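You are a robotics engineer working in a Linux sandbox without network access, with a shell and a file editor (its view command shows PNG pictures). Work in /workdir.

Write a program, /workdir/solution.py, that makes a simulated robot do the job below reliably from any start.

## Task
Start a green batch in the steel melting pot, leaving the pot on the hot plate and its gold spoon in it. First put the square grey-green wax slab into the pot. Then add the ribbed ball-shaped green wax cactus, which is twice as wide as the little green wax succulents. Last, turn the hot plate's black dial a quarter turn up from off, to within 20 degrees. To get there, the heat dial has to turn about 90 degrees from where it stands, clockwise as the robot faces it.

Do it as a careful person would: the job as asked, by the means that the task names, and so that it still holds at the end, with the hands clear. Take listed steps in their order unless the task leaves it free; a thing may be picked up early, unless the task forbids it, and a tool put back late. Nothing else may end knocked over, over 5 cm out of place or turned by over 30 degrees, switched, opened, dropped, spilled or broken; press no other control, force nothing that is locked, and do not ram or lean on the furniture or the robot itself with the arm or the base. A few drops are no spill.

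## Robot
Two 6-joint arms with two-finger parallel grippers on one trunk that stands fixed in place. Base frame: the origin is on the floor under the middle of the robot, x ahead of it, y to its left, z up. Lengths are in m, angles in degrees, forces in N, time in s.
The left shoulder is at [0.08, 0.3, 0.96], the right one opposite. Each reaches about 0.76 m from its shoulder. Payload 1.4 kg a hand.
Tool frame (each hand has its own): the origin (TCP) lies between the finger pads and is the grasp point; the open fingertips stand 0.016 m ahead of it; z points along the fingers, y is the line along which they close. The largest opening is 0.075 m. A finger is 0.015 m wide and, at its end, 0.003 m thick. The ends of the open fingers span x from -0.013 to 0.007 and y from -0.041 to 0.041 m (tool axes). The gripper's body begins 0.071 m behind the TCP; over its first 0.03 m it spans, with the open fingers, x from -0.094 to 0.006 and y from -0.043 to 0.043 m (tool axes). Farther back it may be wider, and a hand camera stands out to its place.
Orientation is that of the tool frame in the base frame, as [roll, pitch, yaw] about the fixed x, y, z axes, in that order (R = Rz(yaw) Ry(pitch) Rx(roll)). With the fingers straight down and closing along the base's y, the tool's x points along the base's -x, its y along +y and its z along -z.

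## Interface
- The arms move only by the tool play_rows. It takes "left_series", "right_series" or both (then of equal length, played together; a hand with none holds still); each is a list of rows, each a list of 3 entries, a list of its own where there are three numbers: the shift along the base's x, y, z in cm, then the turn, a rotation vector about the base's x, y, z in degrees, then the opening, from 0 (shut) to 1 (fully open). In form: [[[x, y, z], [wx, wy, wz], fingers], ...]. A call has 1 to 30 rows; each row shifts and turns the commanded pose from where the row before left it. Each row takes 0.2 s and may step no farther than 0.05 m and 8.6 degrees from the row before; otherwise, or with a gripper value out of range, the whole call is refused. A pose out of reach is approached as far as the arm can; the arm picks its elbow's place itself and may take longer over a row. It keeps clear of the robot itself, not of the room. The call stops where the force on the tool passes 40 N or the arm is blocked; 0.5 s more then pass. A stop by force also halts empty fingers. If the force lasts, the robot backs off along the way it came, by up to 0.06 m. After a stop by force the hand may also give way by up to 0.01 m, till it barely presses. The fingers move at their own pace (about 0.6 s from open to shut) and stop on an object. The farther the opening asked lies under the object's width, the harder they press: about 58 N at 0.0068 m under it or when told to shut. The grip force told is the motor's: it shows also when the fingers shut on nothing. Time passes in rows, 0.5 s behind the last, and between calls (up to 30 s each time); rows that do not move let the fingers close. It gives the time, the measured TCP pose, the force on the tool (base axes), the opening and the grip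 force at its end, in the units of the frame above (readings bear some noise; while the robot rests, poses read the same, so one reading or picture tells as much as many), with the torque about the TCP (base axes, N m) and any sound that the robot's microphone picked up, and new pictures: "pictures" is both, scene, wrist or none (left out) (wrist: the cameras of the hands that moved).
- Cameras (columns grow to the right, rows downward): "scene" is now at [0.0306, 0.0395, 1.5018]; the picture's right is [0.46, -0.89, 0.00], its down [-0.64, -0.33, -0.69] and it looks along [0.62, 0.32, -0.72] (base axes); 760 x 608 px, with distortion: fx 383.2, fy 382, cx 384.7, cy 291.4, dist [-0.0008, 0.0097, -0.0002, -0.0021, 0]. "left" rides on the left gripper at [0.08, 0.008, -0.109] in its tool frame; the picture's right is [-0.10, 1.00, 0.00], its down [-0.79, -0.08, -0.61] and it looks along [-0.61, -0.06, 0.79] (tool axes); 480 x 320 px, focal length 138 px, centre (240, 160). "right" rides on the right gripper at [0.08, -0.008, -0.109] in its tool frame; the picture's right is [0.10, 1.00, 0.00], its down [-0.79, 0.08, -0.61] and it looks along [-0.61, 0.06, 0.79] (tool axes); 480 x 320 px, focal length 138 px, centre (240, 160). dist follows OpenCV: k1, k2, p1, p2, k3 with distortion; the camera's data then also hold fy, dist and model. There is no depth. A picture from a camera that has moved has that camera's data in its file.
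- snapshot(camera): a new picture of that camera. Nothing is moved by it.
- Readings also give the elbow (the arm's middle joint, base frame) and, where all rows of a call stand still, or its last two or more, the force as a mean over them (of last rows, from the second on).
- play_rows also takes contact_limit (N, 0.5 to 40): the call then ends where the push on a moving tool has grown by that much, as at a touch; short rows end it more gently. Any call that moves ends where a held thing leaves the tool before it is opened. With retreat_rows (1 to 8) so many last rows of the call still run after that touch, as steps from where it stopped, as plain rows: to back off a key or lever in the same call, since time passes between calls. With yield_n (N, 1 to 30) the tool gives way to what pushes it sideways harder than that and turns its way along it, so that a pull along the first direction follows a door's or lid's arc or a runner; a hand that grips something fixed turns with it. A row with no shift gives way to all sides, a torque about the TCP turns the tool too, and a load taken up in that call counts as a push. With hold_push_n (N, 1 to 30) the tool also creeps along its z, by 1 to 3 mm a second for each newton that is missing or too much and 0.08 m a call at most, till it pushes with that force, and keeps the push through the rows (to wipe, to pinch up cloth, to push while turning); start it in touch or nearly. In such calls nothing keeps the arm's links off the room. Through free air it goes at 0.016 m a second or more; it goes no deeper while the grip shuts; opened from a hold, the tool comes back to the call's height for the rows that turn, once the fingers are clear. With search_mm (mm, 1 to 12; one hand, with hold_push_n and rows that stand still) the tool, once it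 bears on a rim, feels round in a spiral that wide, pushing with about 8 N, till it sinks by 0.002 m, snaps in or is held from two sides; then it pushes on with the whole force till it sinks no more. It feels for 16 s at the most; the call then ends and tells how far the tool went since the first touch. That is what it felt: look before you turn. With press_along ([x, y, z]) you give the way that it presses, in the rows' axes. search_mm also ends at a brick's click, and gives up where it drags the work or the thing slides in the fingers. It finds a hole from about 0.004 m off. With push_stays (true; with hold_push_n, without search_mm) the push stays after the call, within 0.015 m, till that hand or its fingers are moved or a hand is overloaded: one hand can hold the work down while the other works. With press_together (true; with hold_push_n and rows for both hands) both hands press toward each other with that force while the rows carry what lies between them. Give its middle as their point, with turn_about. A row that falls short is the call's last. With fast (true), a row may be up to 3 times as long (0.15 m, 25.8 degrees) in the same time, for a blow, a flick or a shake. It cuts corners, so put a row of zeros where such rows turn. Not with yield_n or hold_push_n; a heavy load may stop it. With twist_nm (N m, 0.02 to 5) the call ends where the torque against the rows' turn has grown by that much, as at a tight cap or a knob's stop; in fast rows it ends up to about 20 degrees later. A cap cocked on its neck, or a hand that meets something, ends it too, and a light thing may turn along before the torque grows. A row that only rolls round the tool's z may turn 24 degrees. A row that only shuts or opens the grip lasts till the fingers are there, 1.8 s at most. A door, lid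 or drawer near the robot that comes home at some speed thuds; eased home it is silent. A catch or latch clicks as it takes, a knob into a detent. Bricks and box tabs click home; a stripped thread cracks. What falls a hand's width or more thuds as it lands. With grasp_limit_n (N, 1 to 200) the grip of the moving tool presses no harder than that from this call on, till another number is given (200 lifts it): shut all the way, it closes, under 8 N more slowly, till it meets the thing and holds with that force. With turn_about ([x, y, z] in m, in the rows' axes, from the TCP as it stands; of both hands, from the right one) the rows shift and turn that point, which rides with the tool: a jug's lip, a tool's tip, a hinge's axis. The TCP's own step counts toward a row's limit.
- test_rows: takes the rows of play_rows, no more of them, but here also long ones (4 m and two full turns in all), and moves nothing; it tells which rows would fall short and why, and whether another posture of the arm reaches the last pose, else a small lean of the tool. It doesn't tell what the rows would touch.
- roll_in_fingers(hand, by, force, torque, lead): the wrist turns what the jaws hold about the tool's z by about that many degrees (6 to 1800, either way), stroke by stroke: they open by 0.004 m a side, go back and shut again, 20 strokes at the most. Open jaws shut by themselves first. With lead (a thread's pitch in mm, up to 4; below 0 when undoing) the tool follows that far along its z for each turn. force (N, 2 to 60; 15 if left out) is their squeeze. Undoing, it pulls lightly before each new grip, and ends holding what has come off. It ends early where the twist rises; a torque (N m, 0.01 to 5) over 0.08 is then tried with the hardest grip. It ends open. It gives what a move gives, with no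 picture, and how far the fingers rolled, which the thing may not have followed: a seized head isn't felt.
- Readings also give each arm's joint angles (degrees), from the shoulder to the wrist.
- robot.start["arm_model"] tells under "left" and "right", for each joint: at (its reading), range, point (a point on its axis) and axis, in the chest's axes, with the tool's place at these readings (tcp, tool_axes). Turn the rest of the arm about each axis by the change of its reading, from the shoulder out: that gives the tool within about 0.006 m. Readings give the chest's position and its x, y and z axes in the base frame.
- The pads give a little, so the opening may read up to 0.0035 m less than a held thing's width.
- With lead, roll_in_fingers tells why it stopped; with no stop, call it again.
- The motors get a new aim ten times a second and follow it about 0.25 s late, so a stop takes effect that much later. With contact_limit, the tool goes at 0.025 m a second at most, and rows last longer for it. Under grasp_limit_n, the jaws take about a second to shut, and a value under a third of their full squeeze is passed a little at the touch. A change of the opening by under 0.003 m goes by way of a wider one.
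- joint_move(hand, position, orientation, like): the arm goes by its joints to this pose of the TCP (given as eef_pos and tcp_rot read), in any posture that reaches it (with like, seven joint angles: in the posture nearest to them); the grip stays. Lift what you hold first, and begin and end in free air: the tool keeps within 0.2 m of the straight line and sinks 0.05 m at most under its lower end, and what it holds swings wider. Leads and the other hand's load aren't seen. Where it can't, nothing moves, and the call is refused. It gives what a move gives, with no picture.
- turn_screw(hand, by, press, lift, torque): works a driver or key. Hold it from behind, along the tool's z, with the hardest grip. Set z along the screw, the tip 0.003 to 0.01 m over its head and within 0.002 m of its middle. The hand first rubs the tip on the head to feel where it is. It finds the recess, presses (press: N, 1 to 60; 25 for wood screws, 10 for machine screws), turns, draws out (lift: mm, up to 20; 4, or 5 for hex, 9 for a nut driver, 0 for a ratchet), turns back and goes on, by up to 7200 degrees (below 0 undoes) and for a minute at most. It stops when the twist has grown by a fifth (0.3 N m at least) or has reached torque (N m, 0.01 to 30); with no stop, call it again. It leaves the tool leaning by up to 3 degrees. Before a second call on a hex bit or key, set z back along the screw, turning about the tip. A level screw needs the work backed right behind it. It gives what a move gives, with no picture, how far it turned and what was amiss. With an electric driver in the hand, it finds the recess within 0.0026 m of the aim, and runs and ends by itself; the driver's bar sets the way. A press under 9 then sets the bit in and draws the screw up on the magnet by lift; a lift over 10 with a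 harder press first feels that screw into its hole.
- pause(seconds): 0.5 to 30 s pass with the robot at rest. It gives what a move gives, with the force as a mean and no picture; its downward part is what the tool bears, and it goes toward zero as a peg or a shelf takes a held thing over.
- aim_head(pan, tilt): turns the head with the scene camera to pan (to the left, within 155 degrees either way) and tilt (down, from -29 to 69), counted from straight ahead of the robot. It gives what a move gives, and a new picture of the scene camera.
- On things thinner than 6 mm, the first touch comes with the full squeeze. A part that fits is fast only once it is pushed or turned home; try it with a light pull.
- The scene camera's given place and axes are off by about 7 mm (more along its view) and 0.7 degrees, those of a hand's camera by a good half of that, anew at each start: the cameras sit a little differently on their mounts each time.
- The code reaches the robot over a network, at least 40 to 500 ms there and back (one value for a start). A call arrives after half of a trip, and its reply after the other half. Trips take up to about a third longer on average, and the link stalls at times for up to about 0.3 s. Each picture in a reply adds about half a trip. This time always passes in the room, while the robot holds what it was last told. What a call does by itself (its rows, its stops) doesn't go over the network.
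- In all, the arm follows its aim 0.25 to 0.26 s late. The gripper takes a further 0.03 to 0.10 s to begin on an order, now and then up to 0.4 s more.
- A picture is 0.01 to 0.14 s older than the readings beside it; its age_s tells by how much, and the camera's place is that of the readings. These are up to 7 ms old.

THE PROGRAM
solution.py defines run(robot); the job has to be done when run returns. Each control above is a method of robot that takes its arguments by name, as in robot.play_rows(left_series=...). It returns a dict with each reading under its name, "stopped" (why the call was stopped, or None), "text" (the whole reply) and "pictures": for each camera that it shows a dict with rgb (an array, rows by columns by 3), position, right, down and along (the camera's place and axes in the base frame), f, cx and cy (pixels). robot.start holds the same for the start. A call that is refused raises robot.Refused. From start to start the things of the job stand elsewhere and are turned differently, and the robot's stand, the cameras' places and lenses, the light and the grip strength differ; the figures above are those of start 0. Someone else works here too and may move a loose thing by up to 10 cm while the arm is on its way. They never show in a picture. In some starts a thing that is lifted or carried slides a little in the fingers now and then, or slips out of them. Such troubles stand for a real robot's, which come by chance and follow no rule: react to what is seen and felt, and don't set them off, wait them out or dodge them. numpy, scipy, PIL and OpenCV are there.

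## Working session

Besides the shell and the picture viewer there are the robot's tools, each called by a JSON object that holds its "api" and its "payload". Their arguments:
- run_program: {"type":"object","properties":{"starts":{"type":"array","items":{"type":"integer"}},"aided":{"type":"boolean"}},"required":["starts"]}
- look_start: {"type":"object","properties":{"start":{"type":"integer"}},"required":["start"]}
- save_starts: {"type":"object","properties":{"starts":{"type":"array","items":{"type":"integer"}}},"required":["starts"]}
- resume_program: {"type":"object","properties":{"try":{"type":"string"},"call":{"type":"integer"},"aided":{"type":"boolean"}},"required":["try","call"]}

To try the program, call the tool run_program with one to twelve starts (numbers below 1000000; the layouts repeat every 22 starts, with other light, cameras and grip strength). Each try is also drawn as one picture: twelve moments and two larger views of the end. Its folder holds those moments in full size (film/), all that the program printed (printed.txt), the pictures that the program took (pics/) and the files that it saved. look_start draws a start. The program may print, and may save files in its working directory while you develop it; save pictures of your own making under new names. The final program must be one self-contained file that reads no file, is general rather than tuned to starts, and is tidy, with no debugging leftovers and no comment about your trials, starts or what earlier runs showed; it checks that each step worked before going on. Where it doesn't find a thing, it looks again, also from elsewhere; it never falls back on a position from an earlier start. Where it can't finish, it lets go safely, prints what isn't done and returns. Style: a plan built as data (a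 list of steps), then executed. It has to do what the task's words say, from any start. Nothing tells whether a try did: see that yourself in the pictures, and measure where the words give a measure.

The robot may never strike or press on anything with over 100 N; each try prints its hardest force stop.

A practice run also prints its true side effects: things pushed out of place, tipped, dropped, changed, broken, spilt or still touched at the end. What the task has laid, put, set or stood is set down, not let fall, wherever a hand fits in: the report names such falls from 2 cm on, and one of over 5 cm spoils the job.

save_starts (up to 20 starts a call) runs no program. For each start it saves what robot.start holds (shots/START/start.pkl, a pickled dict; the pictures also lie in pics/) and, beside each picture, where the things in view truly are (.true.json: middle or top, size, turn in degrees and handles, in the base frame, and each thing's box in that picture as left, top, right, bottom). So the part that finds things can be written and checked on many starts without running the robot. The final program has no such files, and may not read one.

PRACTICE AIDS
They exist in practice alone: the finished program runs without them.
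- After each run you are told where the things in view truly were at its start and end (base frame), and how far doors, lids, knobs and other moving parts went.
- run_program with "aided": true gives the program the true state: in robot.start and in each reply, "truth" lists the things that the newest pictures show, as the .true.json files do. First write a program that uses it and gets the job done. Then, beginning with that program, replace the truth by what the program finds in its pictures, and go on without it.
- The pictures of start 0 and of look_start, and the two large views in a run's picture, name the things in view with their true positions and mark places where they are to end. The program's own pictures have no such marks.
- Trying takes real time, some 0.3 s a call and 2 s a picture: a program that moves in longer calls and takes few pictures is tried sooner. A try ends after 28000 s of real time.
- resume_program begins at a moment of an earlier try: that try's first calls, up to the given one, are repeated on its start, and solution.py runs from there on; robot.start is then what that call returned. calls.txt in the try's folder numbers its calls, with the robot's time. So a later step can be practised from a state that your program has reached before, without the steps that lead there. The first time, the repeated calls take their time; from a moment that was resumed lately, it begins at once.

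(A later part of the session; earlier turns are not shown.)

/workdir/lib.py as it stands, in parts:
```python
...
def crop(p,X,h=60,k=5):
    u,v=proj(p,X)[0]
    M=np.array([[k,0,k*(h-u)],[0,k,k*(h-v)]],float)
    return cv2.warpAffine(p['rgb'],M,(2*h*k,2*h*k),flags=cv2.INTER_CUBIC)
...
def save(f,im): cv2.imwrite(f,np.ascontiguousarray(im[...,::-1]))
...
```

{"api": "run_program", "payload": {"starts": [53117,90421,128836,207719,315550,402283,518907,633346,745192,812065,903778,977731]}}

```text
start 53117: the program ran to its end; ended at 207 s after 144 calls; force stops 0; side effects: none; picture: runs/030_start53117/film.png
truly, at the start (base frame, m): grey-green wax slab middle [0.474, 0.049, 0.759], turned -45.0 degrees; steel melting pot middle [0.691, 0.177, 0.849], turned -43.0 degrees; green wax cactus middle [0.476, 0.412, 0.764], turned -37.0 degrees; heat dial middle [0.68, 0.067, 0.778], turned to 0.0 degrees (shut 0.0, open 252.0); pink heart mould middle [0.407, 0.349, 0.756], turned -42.0 degrees; lime wax heart middle [0.537, 0.349, 0.81], turned -156.0 degrees; ochre wax heart middle [0.508, 0.364, 0.754], turned 155.0 degrees; lime wax heart middle [0.549, 0.365, 0.808], turned 72.0 degrees; tulip glass of lime hearts middle [0.548, 0.352, 0.777], turned 6.0 degrees; rose-shaped wax succulent middle [0.544, 0.307, 0.759], turned -45.0 degrees; sage wax heart middle [0.581, 0.324, 0.803], turned 144.0 degrees; orange daisy glass candle middle [0.534, 0.401, 0.771], turned -45.0 degrees; seven-cup succulent mould middle [0.264, 0.458, 0.836], turned -35.0 degrees; pointed wax succulent middle [0.566, 0.285, 0.758], turned -45.0 degrees; black plastic spacer middle [0.449, 0.467, 0.753], turned -129.0 degrees; tool case lid middle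 [0.317, 0.493, 0.815], turned to -0.0 degrees (shut 0.0, open 100.0)
truly, at the end (base frame, m): grey-green wax slab middle [0.712, 0.153, 0.837], turned -20.0 degrees; steel melting pot middle [0.691, 0.177, 0.849], turned -43.0 degrees; green wax cactus middle [0.696, 0.156, 0.856], turned -77.0 degrees; heat dial middle [0.68, 0.067, 0.778], turned to 89.7 degrees (shut 0.0, open 252.0); white tissue middle [0.621, -0.238, 0.794], its own corners [[0.585, -0.262, 0.772], [0.617, -0.28, 0.779], [0.664, -0.216, 0.784], [0.634, -0.207, 0.763]], 47% lying open; steel weighing dish middle [0.442, 0.668, 1.01], turned -45.0 degrees; gloves box middle [0.591, -0.492, 0.752], turned -34.0 degrees; seven-cup succulent mould middle [0.264, 0.458, 0.836], turned -35.0 degrees; power strip middle [0.69, -0.301, 0.767], turned -62.0 degrees; blue silicone tub middle [0.342, 0.547, 0.838], turned -45.0 degrees; cotton wicks box middle [0.684, -0.31, 0.737], turned -37.0 degrees; hot plate plug middle [0.711, -0.276, 0.794], turned -62.0 degrees; tool case lid middle [0.317, 0.493, 0.815], turned to -0.0 degrees (shut 0.0, open 100.0); dye chips box middle [0.631, -0.53, 0.791], turned -56.0 degrees; red power switch middle [0.745, -0.272, 0.785], turned to 11.0 degrees (shut -11.0, open 11.0); kitchen scale tare button middle [0.155, 0.537, 0.769], slid to -0.0 (shut 0.0, open 0.002)
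truly, parts that move: heat dial turns from 0 (shut) to 252 (open) degrees: 0 at the start, 0 to 89.7 on the way, 89.7 at the end; tool case lid turns from 0 (shut) to 100 (open) degrees: -0 at the start, -0 to -0 on the way, -0 at the end; red power switch turns from -11 (shut) to 11 (open) degrees: 11 at the start, 11 to 11 on the way, 11 at the end; kitchen scale tare button slides from 0 (shut) to 2 (open) mm: -0 at the start, -0 to -0 on the way, -0 at the end
Done.

start 90421: the program ran to its end; ended at 170 s after 117 calls; force stops 0; side effects: none; picture: runs/030_start90421/film.png
truly, at the start (base frame, m): grey-green wax slab middle [0.403, 0.12, 0.759], turned -45.0 degrees; steel melting pot middle [0.62, 0.248, 0.849], turned -43.0 degrees; green wax cactus middle [0.405, 0.483, 0.764], turned -37.0 degrees; heat dial middle [0.61, 0.138, 0.778], turned to 0.0 degrees (shut 0.0, open 252.0); lime wax heart middle [0.466, 0.419, 0.81], turned -156.0 degrees; flat daisy mould middle [0.484, 0.256, 0.755], turned -32.0 degrees; lime wax heart middle [0.479, 0.415, 0.803], turned 122.0 degrees; rose-shaped wax succulent middle [0.473, 0.378, 0.759], turned -45.0 degrees; pointed wax succulent middle [0.495, 0.356, 0.758], turned -45.0 degrees; lime wax heart middle [0.478, 0.435, 0.808], turned 72.0 degrees; tulip glass of lime hearts middle [0.478, 0.423, 0.777], turned 6.0 degrees; plump-leaved wax succulent middle [0.526, 0.346, 0.757], turned -45.0 degrees; pink heart mould middle [0.336, 0.419, 0.756], turned -42.0 degrees; ochre wax heart middle [0.437, 0.435, 0.754], turned 155.0 degrees; tulip glass of sage hearts middle [0.521, 0.397, 0.777], turned -11.0 degrees; bead-leaved wax succulent middle [0.55, 0.33, 0.757],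 turned -45.0 degrees
truly, at the end (base frame, m): grey-green wax slab middle [0.645, 0.221, 0.829], turned -15.0 degrees; steel melting pot middle [0.62, 0.248, 0.849], turned -43.0 degrees; green wax cactus middle [0.638, 0.219, 0.853], turned -71.0 degrees; heat dial middle [0.61, 0.138, 0.778], turned to 90.1 degrees (shut 0.0, open 252.0); gloves box middle [0.52, -0.422, 0.752], turned -34.0 degrees; white tissue middle [0.551, -0.167, 0.794], its own corners [[0.514, -0.192, 0.772], [0.547, -0.209, 0.779], [0.594, -0.146, 0.784], [0.564, -0.136, 0.763]], 47% lying open; dye chips box middle [0.561, -0.459, 0.791], turned -56.0 degrees; power strip middle [0.619, -0.23, 0.767], turned -62.0 degrees; cotton wicks box middle [0.614, -0.239, 0.737], turned -37.0 degrees; hot plate plug middle [0.64, -0.205, 0.794], turned -62.0 degrees; steel weighing dish middle [0.371, 0.739, 1.01], turned -45.0 degrees; seven-cup succulent mould middle [0.194, 0.529, 0.836], turned -35.0 degrees; red power switch middle [0.674, -0.201, 0.785], turned to 11.0 degrees (shut -11.0, open 11.0); blue silicone tub middle [0.271, 0.617, 0.838], turned -45.0 degrees; tool case lid middle [0.246, 0.564, 0.815], turned to -0.0 degrees (shut 0.0, open 100.0); mica box middle [0.733, -0.276, 0.8], turned -24.0 degrees
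truly, parts that move: heat dial turns from 0 (shut) to 252 (open) degrees: 0 at the start, 0 to 90.1 on the way, 90.1 at the end; red power switch turns from -11 (shut) to 11 (open) degrees: 11 at the start, 11 to 11 on the way, 11 at the end; tool case lid turns from 0 (shut) to 100 (open) degrees: -0 at the start, -0 to -0 on the way, -0 at the end
Done.

start 128836: the program ran to its end; ended at 195 s after 137 calls; force stops 0; side effects: none; picture: runs/030_start128836/film.png
truly, at the start (base frame, m): grey-green wax slab middle [0.384, 0.009, 0.759], turned -136.0 degrees; steel melting pot middle [0.684, 0.187, 0.849], turned -36.0 degrees; green wax cactus middle [0.44, 0.448, 0.764], turned -37.0 degrees; heat dial middle [0.645, 0.103, 0.778], turned to 0.0 degrees (shut 0.0, open 252.0); pink heart mould middle [0.371, 0.384, 0.756], turned -42.0 degrees; lime wax heart middle [0.514, 0.379, 0.803], turned 122.0 degrees; rose-shaped wax succulent middle [0.508, 0.342, 0.759], turned -45.0 degrees; sage wax heart middle [0.546, 0.359, 0.803], turned 144.0 degrees; ochre wax heart middle [0.472, 0.399, 0.754], turned 155.0 degrees; tulip glass of lime hearts middle [0.513, 0.387, 0.777], turned 6.0 degrees; pointed wax succulent middle [0.531, 0.321, 0.758], turned -45.0 degrees; sage wax heart middle [0.557, 0.352, 0.801], turned -144.0 degrees; flat daisy mould middle [0.519, 0.221, 0.755], turned -32.0 degrees; tulip glass of sage hearts middle [0.556, 0.362, 0.777], turned -11.0 degrees; orange daisy glass candle middle [0.499, 0.436, 0.771], turned -45.0 degrees; plump-leaved wax succulent middle [0.562, 0.31, 0.757], turned -45.0 degrees
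truly, at the end (base frame, m): steel melting pot middle [0.683, 0.187, 0.849], turned -35.0 degrees; green wax cactus middle [0.714, 0.162, 0.853], turned -72.0 degrees; heat dial middle [0.645, 0.103, 0.778], turned to 89.6 degrees (shut 0.0, open 252.0); white tissue middle [0.586, -0.203, 0.794], its own corners [[0.549, -0.227, 0.772], [0.582, -0.244, 0.779], [0.629, -0.181, 0.784], [0.599, -0.171, 0.763]], 47% lying open; gloves box middle [0.555, -0.457, 0.752], turned -34.0 degrees; steel weighing dish middle [0.407, 0.704, 1.01], turned -45.0 degrees; seven-cup succulent mould middle [0.229, 0.494, 0.836], turned -35.0 degrees; power strip middle [0.654, -0.266, 0.767], turned -62.0 degrees; cotton wicks box middle [0.649, -0.274, 0.737], turned -37.0 degrees; dye chips box middle [0.596, -0.495, 0.791], turned -56.0 degrees; blue silicone tub middle [0.306, 0.582, 0.838], turned -45.0 degrees; hot plate plug middle [0.675, -0.241, 0.794], turned -62.0 degrees; tool case lid middle [0.282, 0.529, 0.815], turned to -0.0 degrees (shut 0.0, open 100.0); red power switch middle [0.709, -0.237, 0.785], turned to 11.0 degrees (shut -11.0, open 11.0); white tool case middle [0.281, 0.529, 0.778], turned -45.0 degrees; kitchen scale tare button middle [0.12, 0.572, 0.769], slid to -0.0 (shut 0.0, open 0.002)
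truly, parts that move: heat dial turns from 0 (shut) to 252 (open) degrees: 0 at the start, 0 to 89.6 on the way, 89.6 at the end; tool case lid turns from 0 (shut) to 100 (open) degrees: -0 at the start, -0 to -0 on the way, -0 at the end; red power switch turns from -11 (shut) to 11 (open) degrees: 11 at the start, 11 to 11 on the way, 11 at the end; kitchen scale tare button slides from 0 (shut) to 2 (open) mm: -0 at the start, -0 to -0 on the way, -0 at the end
Done.

start 207719: the program ran to its end; ended at 179 s after 119 calls; force stops 0; side effects: none; picture: runs/030_start207719/film.png
truly, at the start (base frame, m): grey-green wax slab middle [0.381, 0.185, 0.759], turned 169.0 degrees; steel melting pot middle [0.667, 0.345, 0.849], turned -1.0 degrees; green wax cactus middle [0.44, 0.589, 0.764], turned -37.0 degrees; heat dial middle [0.645, 0.244, 0.778], turned to 0.0 degrees (shut 0.0, open 252.0); flat daisy mould middle [0.519, 0.362, 0.755], turned -32.0 degrees; small flower mould middle [0.543, 0.284, 0.756], turned -20.0 degrees; gloves box middle [0.555, -0.316, 0.752], turned -34.0 degrees; dye chips box middle [0.596, -0.353, 0.791], turned -56.0 degrees; cactus mould middle [0.584, 0.247, 0.769], turned -45.0 degrees; pointed wax succulent middle [0.531, 0.462, 0.758], turned -45.0 degrees; rose-shaped wax succulent middle [0.508, 0.484, 0.759], turned -45.0 degrees; lime wax heart middle [0.501, 0.526, 0.81], turned -156.0 degrees; plump-leaved wax succulent middle [0.562, 0.452, 0.757], turned -45.0 degrees; sage wax heart middle [0.546, 0.501, 0.803], turned 144.0 degrees; lime wax heart middle [0.514, 0.521, 0.803], turned 122.0 degrees; sage wax heart middle [0.557, 0.494, 0.801], turned -144.0 degrees
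truly, at the end (base frame, m): steel melting pot middle [0.667, 0.345, 0.849], turned -1.0 degrees; green wax cactus middle [0.708, 0.34, 0.853], turned -36.0 degrees; heat dial middle [0.645, 0.244, 0.778], turned to 94.6 degrees (shut 0.0, open 252.0); gloves box middle [0.555, -0.316, 0.752], turned -34.0 degrees; dye chips box middle [0.596, -0.353, 0.791], turned -56.0 degrees; white tissue middle [0.586, -0.061, 0.794], its own corners [[0.549, -0.086, 0.772], [0.582, -0.103, 0.779], [0.629, -0.04, 0.784], [0.599, -0.03, 0.763]], 47% lying open; seven-cup succulent mould middle [0.229, 0.635, 0.836], turned -35.0 degrees; power strip middle [0.654, -0.124, 0.767], turned -62.0 degrees; cotton wicks box middle [0.649, -0.133, 0.737], turned -37.0 degrees; hot plate plug middle [0.675, -0.099, 0.794], turned -62.0 degrees; tool case lid middle [0.282, 0.67, 0.815], turned to -0.0 degrees (shut 0.0, open 100.0); red pen cap middle [0.536, -0.272, 0.538], turned 120.0 degrees; blue silicone tub middle [0.306, 0.723, 0.838], turned -45.0 degrees; scrap of wrapping film middle [0.652, -0.044, 0.763], turned -38.0 degrees; red power switch middle [0.709, -0.095, 0.785], turned to 11.0 degrees (shut -11.0, open 11.0); steel weighing dish middle [0.407, 0.845, 1.01], turned -45.0 degrees
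truly, parts that move: heat dial turns from 0 (shut) to 252 (open) degrees: 0 at the start, 0 to 94.6 on the way, 94.6 at the end; tool case lid turns from 0 (shut) to 100 (open) degrees: -0 at the start, -0 to -0 on the way, -0 at the end; red power switch turns from -11 (shut) to 11 (open) degrees: 11 at the start, 11 to 11 on the way, 11 at the end
Done.

start 315550: the program ran to its end; ended at 214 s after 129 calls; force stops 0; side effects: none; picture: runs/030_start315550/film.png
truly, at the start (base frame, m): grey-green wax slab middle [0.384, 0.009, 0.759], turned -136.0 degrees; steel melting pot middle [0.684, 0.187, 0.849], turned -36.0 degrees; green wax cactus middle [0.44, 0.448, 0.764], turned -37.0 degrees; heat dial middle [0.645, 0.103, 0.778], turned to 0.0 degrees (shut 0.0, open 252.0); pink heart mould middle [0.371, 0.384, 0.756], turned -42.0 degrees; rose-shaped wax succulent middle [0.508, 0.342, 0.759], turned -45.0 degrees; sage wax heart middle [0.546, 0.359, 0.803], turned 144.0 degrees; tulip glass of lime hearts middle [0.513, 0.387, 0.777], turned 6.0 degrees; pointed wax succulent middle [0.531, 0.321, 0.758], turned -45.0 degrees; sage wax heart middle [0.557, 0.352, 0.801], turned -144.0 degrees; flat daisy mould middle [0.519, 0.221, 0.755], turned -32.0 degrees; tulip glass of sage hearts middle [0.556, 0.362, 0.777], turned -11.0 degrees; orange daisy glass candle middle [0.499, 0.436, 0.771], turned -45.0 degrees; plump-leaved wax succulent middle [0.562, 0.31, 0.757], turned -45.0 degrees; bead-leaved wax succulent middle [0.586, 0.294, 0.757], turned -45.0 degrees; white tissue middle [0.586, -0.203, 0.794], its own corners [[0.549, -0.227, 0.772], [0.582, -0.244, 0.779], [0.629, -0.181, 0.784], [0.599, -0.171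, 0.763]], 47% lying open
truly, at the end (base frame, m): steel melting pot middle [0.683, 0.187, 0.849], turned -35.0 degrees; green wax cactus middle [0.714, 0.165, 0.853], turned -72.0 degrees; heat dial middle [0.645, 0.103, 0.778], turned to 83.8 degrees (shut 0.0, open 252.0); white tissue middle [0.586, -0.203, 0.794], its own corners [[0.549, -0.227, 0.772], [0.582, -0.244, 0.779], [0.629, -0.181, 0.784], [0.599, -0.171, 0.763]], 47% lying open; gloves box middle [0.555, -0.457, 0.752], turned -34.0 degrees; steel weighing dish middle [0.407, 0.704, 1.01], turned -45.0 degrees; seven-cup succulent mould middle [0.229, 0.494, 0.836], turned -35.0 degrees; power strip middle [0.654, -0.266, 0.767], turned -62.0 degrees; blue silicone tub middle [0.306, 0.582, 0.838], turned -45.0 degrees; cotton wicks box middle [0.649, -0.274, 0.737], turned -37.0 degrees; dye chips box middle [0.596, -0.495, 0.791], turned -56.0 degrees; tool case lid middle [0.282, 0.529, 0.815], turned to -0.0 degrees (shut 0.0, open 100.0); hot plate plug middle [0.675, -0.241, 0.794], turned -62.0 degrees; red power switch middle [0.709, -0.237, 0.785], turned to 11.0 degrees (shut -11.0, open 11.0); white tool case middle [0.281, 0.529, 0.778], turned -45.0 degrees; kitchen scale tare button middle [0.12, 0.572, 0.769], slid to -0.0 (shut 0.0, open 0.002)
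truly, parts that move: heat dial turns from 0 (shut) to 252 (open) degrees: 0 at the start, 0 to 83.8 on the way, 83.8 at the end; tool case lid turns from 0 (shut) to 100 (open) degrees: -0 at the start, -0 to -0 on the way, -0 at the end; red power switch turns from -11 (shut) to 11 (open) degrees: 11 at the start, 11 to 11 on the way, 11 at the end; kitchen scale tare button slides from 0 (shut) to 2 (open) mm: -0 at the start, -0 to -0 on the way, -0 at the end
Done.

start 402283: the program ran to its end; ended at 255 s after 150 calls; force stops 0; side effects: none; picture: runs/030_start402283/film.png
truly, at the start (base frame, m): grey-green wax slab middle [0.474, 0.12, 0.759], turned -45.0 degrees; steel melting pot middle [0.691, 0.248, 0.849], turned -43.0 degrees; green wax cactus middle [0.476, 0.483, 0.764], turned -37.0 degrees; heat dial middle [0.68, 0.138, 0.778], turned to 0.0 degrees (shut 0.0, open 252.0); pink heart mould middle [0.407, 0.419, 0.756], turned -42.0 degrees; rose-shaped wax succulent middle [0.544, 0.378, 0.759], turned -45.0 degrees; flat daisy mould middle [0.554, 0.256, 0.755], turned -32.0 degrees; ochre wax heart middle [0.508, 0.435, 0.754], turned 155.0 degrees; pointed wax succulent middle [0.566, 0.356, 0.758], turned -45.0 degrees; tulip glass of lime hearts middle [0.548, 0.423, 0.777], turned 6.0 degrees; plump-leaved wax succulent middle [0.597, 0.346, 0.757], turned -45.0 degrees; tulip glass of sage hearts middle [0.592, 0.397, 0.777], turned -11.0 degrees; orange daisy glass candle middle [0.534, 0.472, 0.771], turned -45.0 degrees; small flower mould middle [0.578, 0.178, 0.756], turned -20.0 degrees; bead-leaved wax succulent middle [0.621, 0.33, 0.757], turned -45.0 degrees; gloves box middle [0.591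, -0.422, 0.752], turned -34.0 degrees
truly, at the end (base frame, m): grey-green wax slab middle [0.712, 0.224, 0.838], turned -25.0 degrees; steel melting pot middle [0.691, 0.248, 0.849], turned -43.0 degrees; green wax cactus middle [0.696, 0.229, 0.856], turned -81.0 degrees; heat dial middle [0.68, 0.138, 0.778], turned to 88.8 degrees (shut 0.0, open 252.0); gloves box middle [0.591, -0.422, 0.752], turned -34.0 degrees; white tissue middle [0.621, -0.167, 0.794], its own corners [[0.585, -0.192, 0.772], [0.617, -0.209, 0.779], [0.664, -0.146, 0.784], [0.634, -0.136, 0.763]], 47% lying open; seven-cup succulent mould middle [0.264, 0.529, 0.836], turned -35.0 degrees; dye chips box middle [0.631, -0.459, 0.791], turned -56.0 degrees; tool case lid middle [0.317, 0.564, 0.815], turned to -0.0 degrees (shut 0.0, open 100.0); blue silicone tub middle [0.342, 0.617, 0.838], turned -45.0 degrees; steel weighing dish middle [0.442, 0.739, 1.01], turned -45.0 degrees; power strip middle [0.69, -0.23, 0.767], turned -62.0 degrees; cotton wicks box middle [0.684, -0.239, 0.737], turned -37.0 degrees; hot plate plug middle [0.711, -0.205, 0.794], turned -62.0 degrees; scrap of wrapping film middle [0.687, -0.15, 0.763], turned -38.0 degrees; white tool case middle [0.317, 0.564, 0.778], turned -45.0 degrees
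truly, parts that move: heat dial turns from 0 (shut) to 252 (open) degrees: 0 at the start, 0 to 88.8 on the way, 88.8 at the end; tool case lid turns from 0 (shut) to 100 (open) degrees: -0 at the start, -0 to -0 on the way, -0 at the end; red power switch turns from -11 (shut) to 11 (open) degrees: 11 at the start, 11 to 11 on the way, 11 at the end
Done.

start 518907: the program ran to its end; ended at 230 s after 164 calls; force stops 0; side effects: none; picture: runs/030_start518907/film.png
truly, at the start (base frame, m): grey-green wax slab middle [0.509, 0.085, 0.759], turned -45.0 degrees; steel melting pot middle [0.726, 0.212, 0.849], turned -43.0 degrees; green wax cactus middle [0.511, 0.448, 0.764], turned -37.0 degrees; heat dial middle [0.716, 0.103, 0.778], turned to 0.0 degrees (shut 0.0, open 252.0); pink heart mould middle [0.442, 0.384, 0.756], turned -42.0 degrees; seven-cup succulent mould middle [0.3, 0.494, 0.836], turned -35.0 degrees; rose-shaped wax succulent middle [0.579, 0.342, 0.759], turned -45.0 degrees; tulip glass of lime hearts middle [0.584, 0.387, 0.777], turned 6.0 degrees; tool case lid middle [0.352, 0.529, 0.815], turned to -0.0 degrees (shut 0.0, open 100.0); pointed wax succulent middle [0.601, 0.321, 0.758], turned -45.0 degrees; flat daisy mould middle [0.59, 0.221, 0.755], turned -32.0 degrees; orange daisy glass candle middle [0.569, 0.436, 0.771], turned -45.0 degrees; black plastic spacer middle [0.484, 0.502, 0.753], turned -129.0 degrees; white tool case middle [0.352, 0.529, 0.778], turned -45.0 degrees; tulip glass of sage hearts middle [0.627, 0.362, 0.777], turned -11.0 degrees; plain white heart tealight middle [0.461, 0.527, 0.764], turned -45.0 degrees
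truly, at the end (base frame, m): steel melting pot middle [0.726, 0.212, 0.849], turned -43.0 degrees; green wax cactus middle [0.756, 0.187, 0.853], turned -73.0 degrees; heat dial middle [0.716, 0.103, 0.778], turned to 95.5 degrees (shut 0.0, open 252.0); white tissue middle [0.657, -0.203, 0.794], its own corners [[0.62, -0.227, 0.772], [0.653, -0.244, 0.779], [0.7, -0.181, 0.784], [0.67, -0.171, 0.763]], 47% lying open; vanilla oil bottle cap middle [0.389, 0.757, 1.055], turned -135.0 degrees; gloves box middle [0.626, -0.457, 0.752], turned -34.0 degrees; vanilla oil bottle middle [0.389, 0.757, 1.018], turned -135.0 degrees; seven-cup succulent mould middle [0.3, 0.494, 0.836], turned -35.0 degrees; steel weighing dish middle [0.477, 0.704, 1.01], turned -45.0 degrees; blue silicone tub middle [0.377, 0.582, 0.838], turned -45.0 degrees; tool case lid middle [0.352, 0.529, 0.815], turned to -0.0 degrees (shut 0.0, open 100.0); power strip middle [0.725, -0.266, 0.767], turned -62.0 degrees; cotton wicks box middle [0.72, -0.274, 0.737], turned -37.0 degrees; hot plate plug middle [0.746, -0.241, 0.794], turned -62.0 degrees; kitchen scale tare button middle [0.19, 0.572, 0.769], slid to -0.0 (shut 0.0, open 0.002); white tool case middle [0.352, 0.529, 0.778], turned -45.0 degrees
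truly, parts that move: heat dial turns from 0 (shut) to 252 (open) degrees: 0 at the start, 0 to 95.5 on the way, 95.5 at the end; tool case lid turns from 0 (shut) to 100 (open) degrees: -0 at the start, -0 to -0 on the way, -0 at the end; kitchen scale tare button slides from 0 (shut) to 2 (open) mm: -0 at the start, -0 to -0 on the way, -0 at the end
Done.

start 633346: the program ran to its end; ended at 255 s after 135 calls; force stops 0; side effects: none; picture: runs/030_start633346/film.png
truly, at the start (base frame, m): grey-green wax slab middle [0.438, 0.085, 0.759], turned -45.0 degrees; steel melting pot middle [0.656, 0.212, 0.849], turned -43.0 degrees; green wax cactus middle [0.44, 0.448, 0.764], turned -37.0 degrees; heat dial middle [0.645, 0.103, 0.778], turned to 0.0 degrees (shut 0.0, open 252.0); pink heart mould middle [0.371, 0.384, 0.756], turned -42.0 degrees; rose-shaped wax succulent middle [0.508, 0.342, 0.759], turned -45.0 degrees; sage wax heart middle [0.546, 0.359, 0.803], turned 144.0 degrees; ochre wax heart middle [0.472, 0.399, 0.754], turned 155.0 degrees; tulip glass of lime hearts middle [0.513, 0.387, 0.777], turned 6.0 degrees; pointed wax succulent middle [0.531, 0.321, 0.758], turned -45.0 degrees; flat daisy mould middle [0.519, 0.221, 0.755], turned -32.0 degrees; tulip glass of sage hearts middle [0.556, 0.362, 0.777], turned -11.0 degrees; orange daisy glass candle middle [0.499, 0.436, 0.771], turned -45.0 degrees; plump-leaved wax succulent middle [0.562, 0.31, 0.757], turned -45.0 degrees; white tissue middle [0.586, -0.203, 0.794], its own corners [[0.549, -0.227, 0.772], [0.582, -0.244, 0.779], [0.629, -0.181, 0.784], [0.599, -0.171, 0.763]], 47% lying open; pink daisy glass candle middle [0.552, 0.422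, 0.771], turned -45.0 degrees
truly, at the end (base frame, m): steel melting pot middle [0.656, 0.212, 0.849], turned -43.0 degrees; green wax cactus middle [0.682, 0.184, 0.853], turned -69.0 degrees; heat dial middle [0.645, 0.103, 0.778], turned to 85.1 degrees (shut 0.0, open 252.0); white tissue middle [0.586, -0.203, 0.794], its own corners [[0.549, -0.227, 0.772], [0.582, -0.244, 0.779], [0.629, -0.181, 0.784], [0.599, -0.171, 0.763]], 47% lying open; gloves box middle [0.555, -0.457, 0.752], turned -34.0 degrees; steel weighing dish middle [0.407, 0.704, 1.01], turned -45.0 degrees; power strip middle [0.654, -0.266, 0.767], turned -62.0 degrees; cotton wicks box middle [0.649, -0.274, 0.737], turned -37.0 degrees; dye chips box middle [0.596, -0.495, 0.791], turned -56.0 degrees; hot plate plug middle [0.675, -0.241, 0.794], turned -62.0 degrees; seven-cup succulent mould middle [0.229, 0.494, 0.836], turned -35.0 degrees; blue silicone tub middle [0.306, 0.582, 0.838], turned -45.0 degrees; tool case lid middle [0.282, 0.529, 0.815], turned to -0.0 degrees (shut 0.0, open 100.0); red power switch middle [0.709, -0.237, 0.785], turned to 11.0 degrees (shut -11.0, open 11.0); white tool case middle [0.281, 0.529, 0.778], turned -45.0 degrees; mica box middle [0.768, -0.311, 0.8], turned -24.0 degrees
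truly, parts that move: heat dial turns from 0 (shut) to 252 (open) degrees: 0 at the start, 0 to 85.1 on the way, 85.1 at the end; tool case lid turns from 0 (shut) to 100 (open) degrees: -0 at the start, -0 to -0 on the way, -0 at the end; red power switch turns from -11 (shut) to 11 (open) degrees: 11 at the start, 11 to 11 on the way, 11 at the end
Done.

start 745192: the program ran to its end; ended at 192 s after 138 calls; force stops 0; side effects: none; picture: runs/030_start745192/film.png
truly, at the start (base frame, m): grey-green wax slab middle [0.474, 0.049, 0.759], turned -45.0 degrees; steel melting pot middle [0.691, 0.177, 0.849], turned -43.0 degrees; green wax cactus middle [0.476, 0.412, 0.764], turned -37.0 degrees; heat dial middle [0.68, 0.067, 0.778], turned to 0.0 degrees (shut 0.0, open 252.0); pink heart mould middle [0.407, 0.349, 0.756], turned -42.0 degrees; lime wax heart middle [0.537, 0.349, 0.81], turned -156.0 degrees; ochre wax heart middle [0.508, 0.364, 0.754], turned 155.0 degrees; lime wax heart middle [0.549, 0.365, 0.808], turned 72.0 degrees; tulip glass of lime hearts middle [0.548, 0.352, 0.777], turned 6.0 degrees; rose-shaped wax succulent middle [0.544, 0.307, 0.759], turned -45.0 degrees; sage wax heart middle [0.581, 0.324, 0.803], turned 144.0 degrees; orange daisy glass candle middle [0.534, 0.401, 0.771], turned -45.0 degrees; seven-cup succulent mould middle [0.264, 0.458, 0.836], turned -35.0 degrees; pointed wax succulent middle [0.566, 0.285, 0.758], turned -45.0 degrees; tool case lid middle [0.317, 0.493, 0.815], turned to -0.0 degrees (shut 0.0, open 100.0); black plastic spacer middle [0.449, 0.467, 0.753], turned -129.0 degrees
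truly, at the end (base frame, m): grey-green wax slab middle [0.717, 0.152, 0.829], turned -25.0 degrees; steel melting pot middle [0.691, 0.177, 0.849], turned -43.0 degrees; green wax cactus middle [0.72, 0.147, 0.853], turned -74.0 degrees; heat dial middle [0.68, 0.067, 0.778], turned to 90.0 degrees (shut 0.0, open 252.0); white tissue middle [0.621, -0.238, 0.794], its own corners [[0.585, -0.262, 0.772], [0.617, -0.28, 0.779], [0.664, -0.216, 0.784], [0.634, -0.207, 0.763]], 47% lying open; vanilla oil bottle middle [0.354, 0.721, 1.018], turned -135.0 degrees; steel weighing dish middle [0.442, 0.668, 1.01], turned -45.0 degrees; gloves box middle [0.591, -0.492, 0.752], turned -34.0 degrees; power strip middle [0.69, -0.301, 0.767], turned -62.0 degrees; seven-cup succulent mould middle [0.264, 0.458, 0.836], turned -35.0 degrees; cotton wicks box middle [0.684, -0.31, 0.737], turned -37.0 degrees; hot plate plug middle [0.711, -0.276, 0.794], turned -62.0 degrees; blue silicone tub middle [0.342, 0.547, 0.838], turned -45.0 degrees; dye chips box middle [0.631, -0.53, 0.791], turned -56.0 degrees; tool case lid middle [0.317, 0.493, 0.815], turned to -0.0 degrees (shut 0.0, open 100.0); red power switch middle [0.745, -0.272, 0.785], turned to 11.0 degrees (shut -11.0, open 11.0)
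truly, parts that move: heat dial turns from 0 (shut) to 252 (open) degrees: 0 at the start, 0 to 90 on the way, 90 at the end; tool case lid turns from 0 (shut) to 100 (open) degrees: -0 at the start, -0 to -0 on the way, -0 at the end; red power switch turns from -11 (shut) to 11 (open) degrees: 11 at the start, 11 to 11 on the way, 11 at the end; kitchen scale tare button slides from 0 (shut) to 2 (open) mm: -0 at the start, -0 to -0 on the way, -0 at the end
Done.

start 812065: the program ran to its end; ended at 175 s after 123 calls; force stops 0; side effects: none; picture: runs/030_start812065/film.png
truly, at the start (base frame, m): grey-green wax slab middle [0.403, 0.12, 0.759], turned -45.0 degrees; steel melting pot middle [0.62, 0.248, 0.849], turned -43.0 degrees; green wax cactus middle [0.405, 0.483, 0.764], turned -37.0 degrees; heat dial middle [0.61, 0.138, 0.778], turned to 0.0 degrees (shut 0.0, open 252.0); lime wax heart middle [0.466, 0.419, 0.81], turned -156.0 degrees; flat daisy mould middle [0.484, 0.256, 0.755], turned -32.0 degrees; lime wax heart middle [0.479, 0.415, 0.803], turned 122.0 degrees; rose-shaped wax succulent middle [0.473, 0.378, 0.759], turned -45.0 degrees; pointed wax succulent middle [0.495, 0.356, 0.758], turned -45.0 degrees; lime wax heart middle [0.478, 0.435, 0.808], turned 72.0 degrees; tulip glass of lime hearts middle [0.478, 0.423, 0.777], turned 6.0 degrees; pink heart mould middle [0.336, 0.419, 0.756], turned -42.0 degrees; plump-leaved wax succulent middle [0.526, 0.346, 0.757], turned -45.0 degrees; ochre wax heart middle [0.437, 0.435, 0.754], turned 155.0 degrees; tulip glass of sage hearts middle [0.521, 0.397, 0.777], turned -11.0 degrees; bead-leaved wax succulent middle [0.55, 0.33, 0.757], turned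 -45.0 degrees
truly, at the end (base frame, m): grey-green wax slab middle [0.645, 0.221, 0.829], turned -14.0 degrees; steel melting pot middle [0.62, 0.248, 0.849], turned -42.0 degrees; green wax cactus middle [0.639, 0.219, 0.853], turned -60.0 degrees; heat dial middle [0.61, 0.138, 0.778], turned to 88.3 degrees (shut 0.0, open 252.0); gloves box middle [0.52, -0.422, 0.752], turned -34.0 degrees; white tissue middle [0.551, -0.167, 0.794], its own corners [[0.514, -0.192, 0.772], [0.547, -0.209, 0.779], [0.594, -0.146, 0.784], [0.564, -0.136, 0.763]], 47% lying open; dye chips box middle [0.561, -0.459, 0.791], turned -56.0 degrees; power strip middle [0.619, -0.23, 0.767], turned -62.0 degrees; cotton wicks box middle [0.614, -0.239, 0.737], turned -37.0 degrees; hot plate plug middle [0.64, -0.205, 0.794], turned -62.0 degrees; steel weighing dish middle [0.371, 0.739, 1.01], turned -45.0 degrees; scrap of wrapping film middle [0.616, -0.15, 0.763], turned -38.0 degrees; seven-cup succulent mould middle [0.194, 0.529, 0.836], turned -35.0 degrees; red power switch middle [0.674, -0.201, 0.785], turned to 11.0 degrees (shut -11.0, open 11.0); blue silicone tub middle [0.271, 0.617, 0.838], turned -45.0 degrees; tool case lid middle [0.246, 0.564, 0.815], turned to -0.0 degrees (shut 0.0, open 100.0)
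truly, parts that move: heat dial turns from 0 (shut) to 252 (open) degrees: 0 at the start, 0 to 88.3 on the way, 88.3 at the end; red power switch turns from -11 (shut) to 11 (open) degrees: 11 at the start, 11 to 11 on the way, 11 at the end; tool case lid turns from 0 (shut) to 100 (open) degrees: -0 at the start, -0 to -0 on the way, -0 at the end
Done.

start 903778: the program ran to its end; ended at 233 s after 140 calls; force stops 0; side effects: none; picture: runs/030_start903778/film.png
truly, at the start (base frame, m): grey-green wax slab middle [0.509, 0.085, 0.759], turned -45.0 degrees; steel melting pot middle [0.726, 0.212, 0.849], turned -43.0 degrees; green wax cactus middle [0.511, 0.448, 0.764], turned -37.0 degrees; heat dial middle [0.716, 0.103, 0.778], turned to 0.0 degrees (shut 0.0, open 252.0); pink heart mould middle [0.442, 0.384, 0.756], turned -42.0 degrees; seven-cup succulent mould middle [0.3, 0.494, 0.836], turned -35.0 degrees; rose-shaped wax succulent middle [0.579, 0.342, 0.759], turned -45.0 degrees; tulip glass of lime hearts middle [0.584, 0.387, 0.777], turned 6.0 degrees; pointed wax succulent middle [0.601, 0.321, 0.758], turned -45.0 degrees; tool case lid middle [0.352, 0.529, 0.815], turned to -0.0 degrees (shut 0.0, open 100.0); flat daisy mould middle [0.59, 0.221, 0.755], turned -32.0 degrees; orange daisy glass candle middle [0.569, 0.436, 0.771], turned -45.0 degrees; black plastic spacer middle [0.484, 0.502, 0.753], turned -129.0 degrees; white tool case middle [0.352, 0.529, 0.778], turned -45.0 degrees; tulip glass of sage hearts middle [0.627, 0.362, 0.777], turned -11.0 degrees; plump-leaved wax succulent middle [0.632, 0.31, 0.757], turned -45.0 degrees
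truly, at the end (base frame, m): grey-green wax slab middle [0.752, 0.185, 0.829], turned -11.0 degrees; steel melting pot middle [0.726, 0.212, 0.849], turned -43.0 degrees; green wax cactus middle [0.76, 0.195, 0.853], turned -67.0 degrees; heat dial middle [0.716, 0.103, 0.778], turned to 87.7 degrees (shut 0.0, open 252.0); vanilla oil bottle cap middle [0.389, 0.757, 1.055], turned -135.0 degrees; white tissue middle [0.657, -0.203, 0.794], its own corners [[0.62, -0.227, 0.772], [0.653, -0.244, 0.779], [0.7, -0.181, 0.784], [0.67, -0.171, 0.763]], 47% lying open; vanilla oil bottle middle [0.389, 0.757, 1.018], turned -135.0 degrees; gloves box middle [0.626, -0.457, 0.752], turned -34.0 degrees; seven-cup succulent mould middle [0.3, 0.494, 0.836], turned -35.0 degrees; steel weighing dish middle [0.477, 0.704, 1.01], turned -45.0 degrees; blue silicone tub middle [0.377, 0.582, 0.838], turned -45.0 degrees; tool case lid middle [0.352, 0.529, 0.815], turned to -0.0 degrees (shut 0.0, open 100.0); power strip middle [0.725, -0.266, 0.767], turned -62.0 degrees; cotton wicks box middle [0.72, -0.274, 0.737], turned -37.0 degrees; hot plate plug middle [0.746, -0.241, 0.794], turned -62.0 degrees; kitchen scale tare button middle [0.19, 0.572, 0.769], slid to -0.0 (shut 0.0, open 0.002)
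truly, parts that move: heat dial turns from 0 (shut) to 252 (open) degrees: 0 at the start, 0 to 87.7 on the way, 87.7 at the end; tool case lid turns from 0 (shut) to 100 (open) degrees: -0 at the start, -0 to -0 on the way, -0 at the end; kitchen scale tare button slides from 0 (shut) to 2 (open) mm: -0 at the start, -0 to -0 on the way, -0 at the end; red power switch turns from -11 (shut) to 11 (open) degrees: 11 at the start, 11 to 11 on the way, 11 at the end
Done.

start 977731: the program ran to its end; ended at 251 s after 135 calls; force stops 0; side effects: none; picture: runs/030_start977731/film.png
truly, at the start (base frame, m): grey-green wax slab middle [0.438, 0.085, 0.759], turned -45.0 degrees; steel melting pot middle [0.656, 0.212, 0.849], turned -43.0 degrees; green wax cactus middle [0.44, 0.448, 0.764], turned -37.0 degrees; heat dial middle [0.645, 0.103, 0.778], turned to 0.0 degrees (shut 0.0, open 252.0); pink heart mould middle [0.371, 0.384, 0.756], turned -42.0 degrees; rose-shaped wax succulent middle [0.508, 0.342, 0.759], turned -45.0 degrees; sage wax heart middle [0.546, 0.359, 0.803], turned 144.0 degrees; ochre wax heart middle [0.472, 0.399, 0.754], turned 155.0 degrees; tulip glass of lime hearts middle [0.513, 0.387, 0.777], turned 6.0 degrees; pointed wax succulent middle [0.531, 0.321, 0.758], turned -45.0 degrees; sage wax heart middle [0.557, 0.352, 0.801], turned -144.0 degrees; flat daisy mould middle [0.519, 0.221, 0.755], turned -32.0 degrees; tulip glass of sage hearts middle [0.556, 0.362, 0.777], turned -11.0 degrees; orange daisy glass candle middle [0.499, 0.436, 0.771], turned -45.0 degrees; plump-leaved wax succulent middle [0.562, 0.31, 0.757], turned -45.0 degrees; bead-leaved wax succulent middle [0.586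, 0.294, 0.757], turned -45.0 degrees
truly, at the end (base frame, m): grey-green wax slab middle [0.681, 0.186, 0.829], turned -20.0 degrees; steel melting pot middle [0.656, 0.212, 0.849], turned -43.0 degrees; green wax cactus middle [0.677, 0.187, 0.853], turned -82.0 degrees; heat dial middle [0.645, 0.103, 0.778], turned to 90.5 degrees (shut 0.0, open 252.0); white tissue middle [0.586, -0.203, 0.794], its own corners [[0.549, -0.227, 0.772], [0.582, -0.244, 0.779], [0.629, -0.181, 0.784], [0.599, -0.171, 0.763]], 47% lying open; gloves box middle [0.555, -0.457, 0.752], turned -34.0 degrees; steel weighing dish middle [0.407, 0.704, 1.01], turned -45.0 degrees; seven-cup succulent mould middle [0.229, 0.494, 0.836], turned -35.0 degrees; power strip middle [0.654, -0.266, 0.767], turned -62.0 degrees; blue silicone tub middle [0.306, 0.582, 0.838], turned -45.0 degrees; cotton wicks box middle [0.649, -0.274, 0.737], turned -37.0 degrees; dye chips box middle [0.596, -0.495, 0.791], turned -56.0 degrees; tool case lid middle [0.282, 0.529, 0.815], turned to -0.0 degrees (shut 0.0, open 100.0); hot plate plug middle [0.675, -0.241, 0.794], turned -62.0 degrees; red power switch middle [0.709, -0.237, 0.785], turned to 11.0 degrees (shut -11.0, open 11.0); white tool case middle [0.281, 0.529, 0.778], turned -45.0 degrees
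truly, parts that move: heat dial turns from 0 (shut) to 252 (open) degrees: 0 at the start, 0 to 90.5 on the way, 90.5 at the end; tool case lid turns from 0 (shut) to 100 (open) degrees: -0 at the start, -0 to -0 on the way, -0 at the end; red power switch turns from -11 (shut) to 11 (open) degrees: 11 at the start, 11 to 11 on the way, 11 at the end
Done.
```

```bash
cd /workdir && cmp solution.py runs/030_start977731/solution.py && echo "final file is the one tried" && python - <<'E'
import glob,json,numpy as np
from PIL import Image, ImageDraw
runs=sorted(glob.glob('runs/030_start*'))
s=Image.new('RGB',(6*280,6*200))
for k,r in enumerate(runs):
    fs=sorted(glob.glob(r+'/pics/*_left.png'))
    def green(f):
        c=np.log(np.asarray(Image.open(f).convert('RGB')).astype(float)[115:175,200:280]+8)
        return ((c[...,1]-c[...,0]>0.2)&(c[...,1]-c[...,2]>0.15)).sum()
    held=[i for i,f in enumerate(fs) if green(f)>900]
    last=held[-1]
    ims=[Image.open(fs[last-1]).crop((150,0,325,125)),Image.open(fs[last+1]).crop((150,0,325,125))]
    e=Image.open(sorted(glob.glob(r+'/film/*.png'))[-1]); w,h=e.size
    ims.append(e.crop((int(.35*w),int(.17*h),int(.63*w),int(.42*h))))
    for j,im in enumerate(ims):
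        im=im.convert('RGB').resize((280,200),Image.BICUBIC); ImageDraw.Draw(im).text((3,3),r.split('start')[1],fill=(255,255,0))
        s.paste(im,(((k%2)*3+j)*280,(k//2)*200))
s.save('/tmp/a.png')
E
```

```text
final file is the one tried
```

View /tmp/a.png

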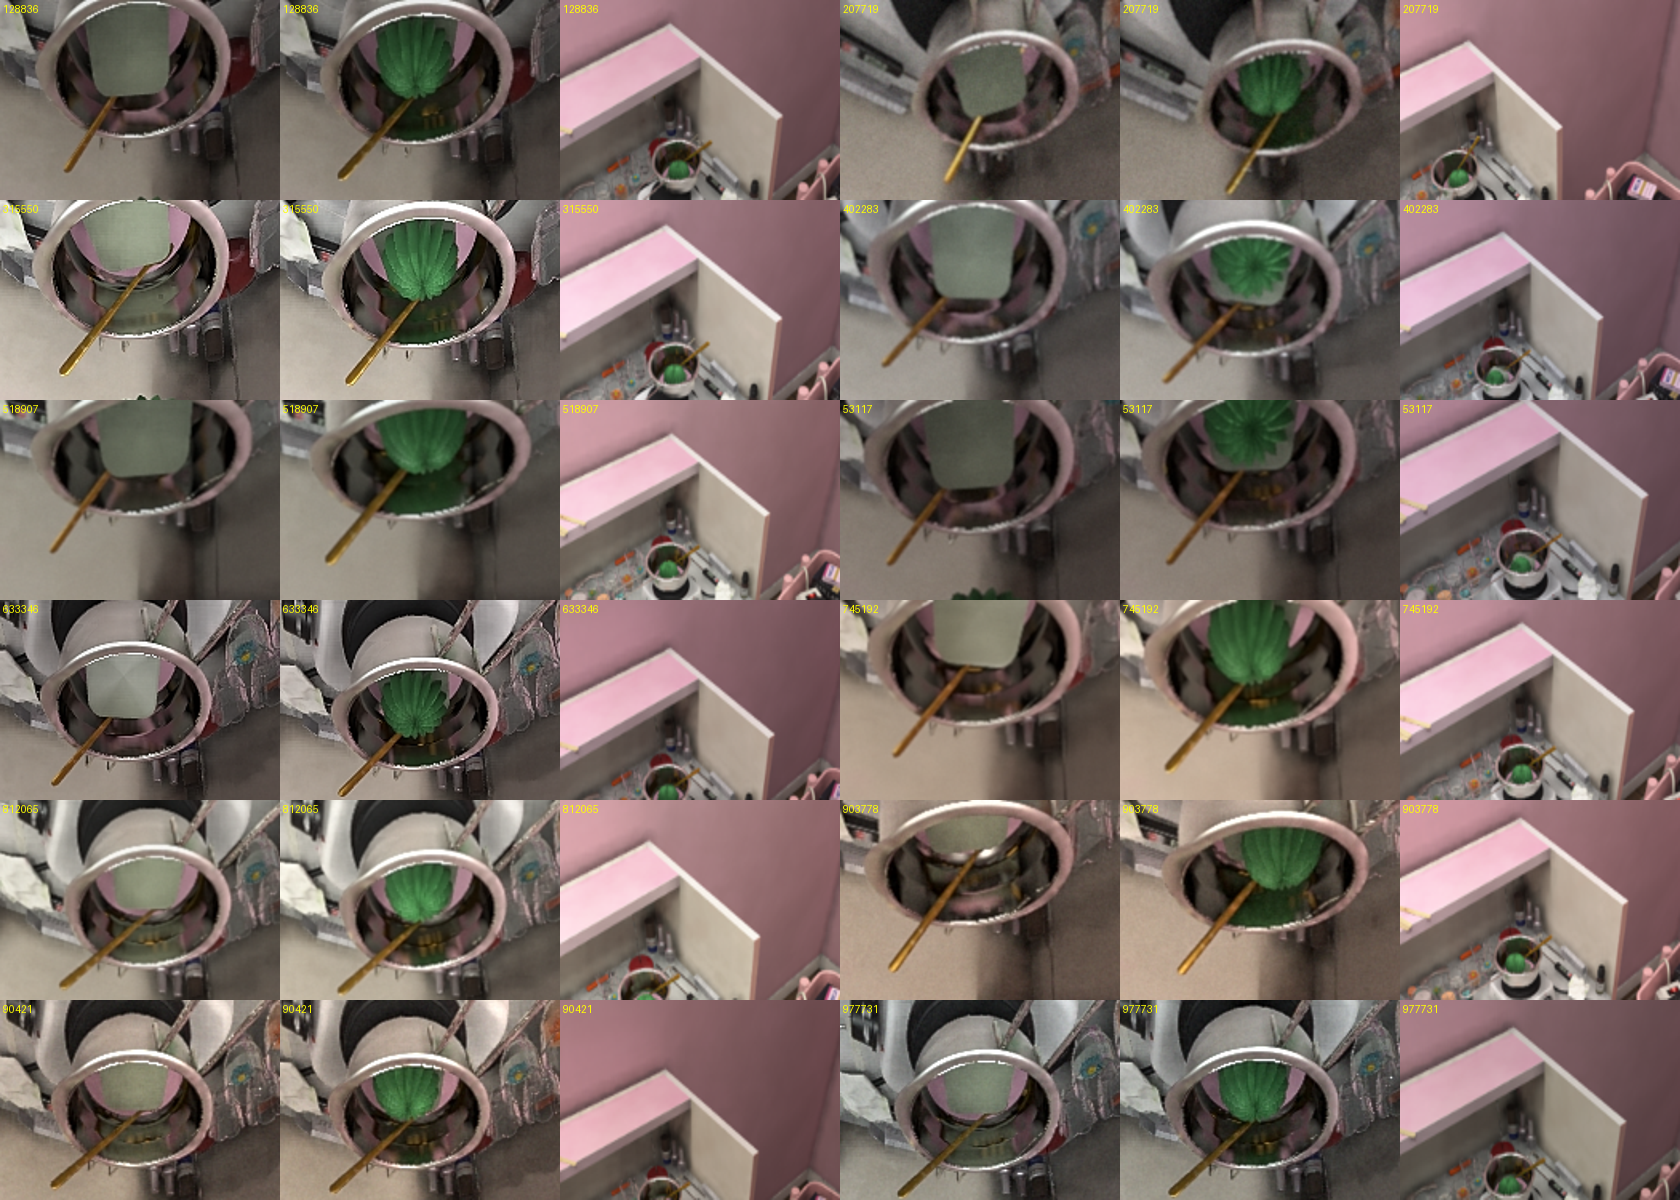

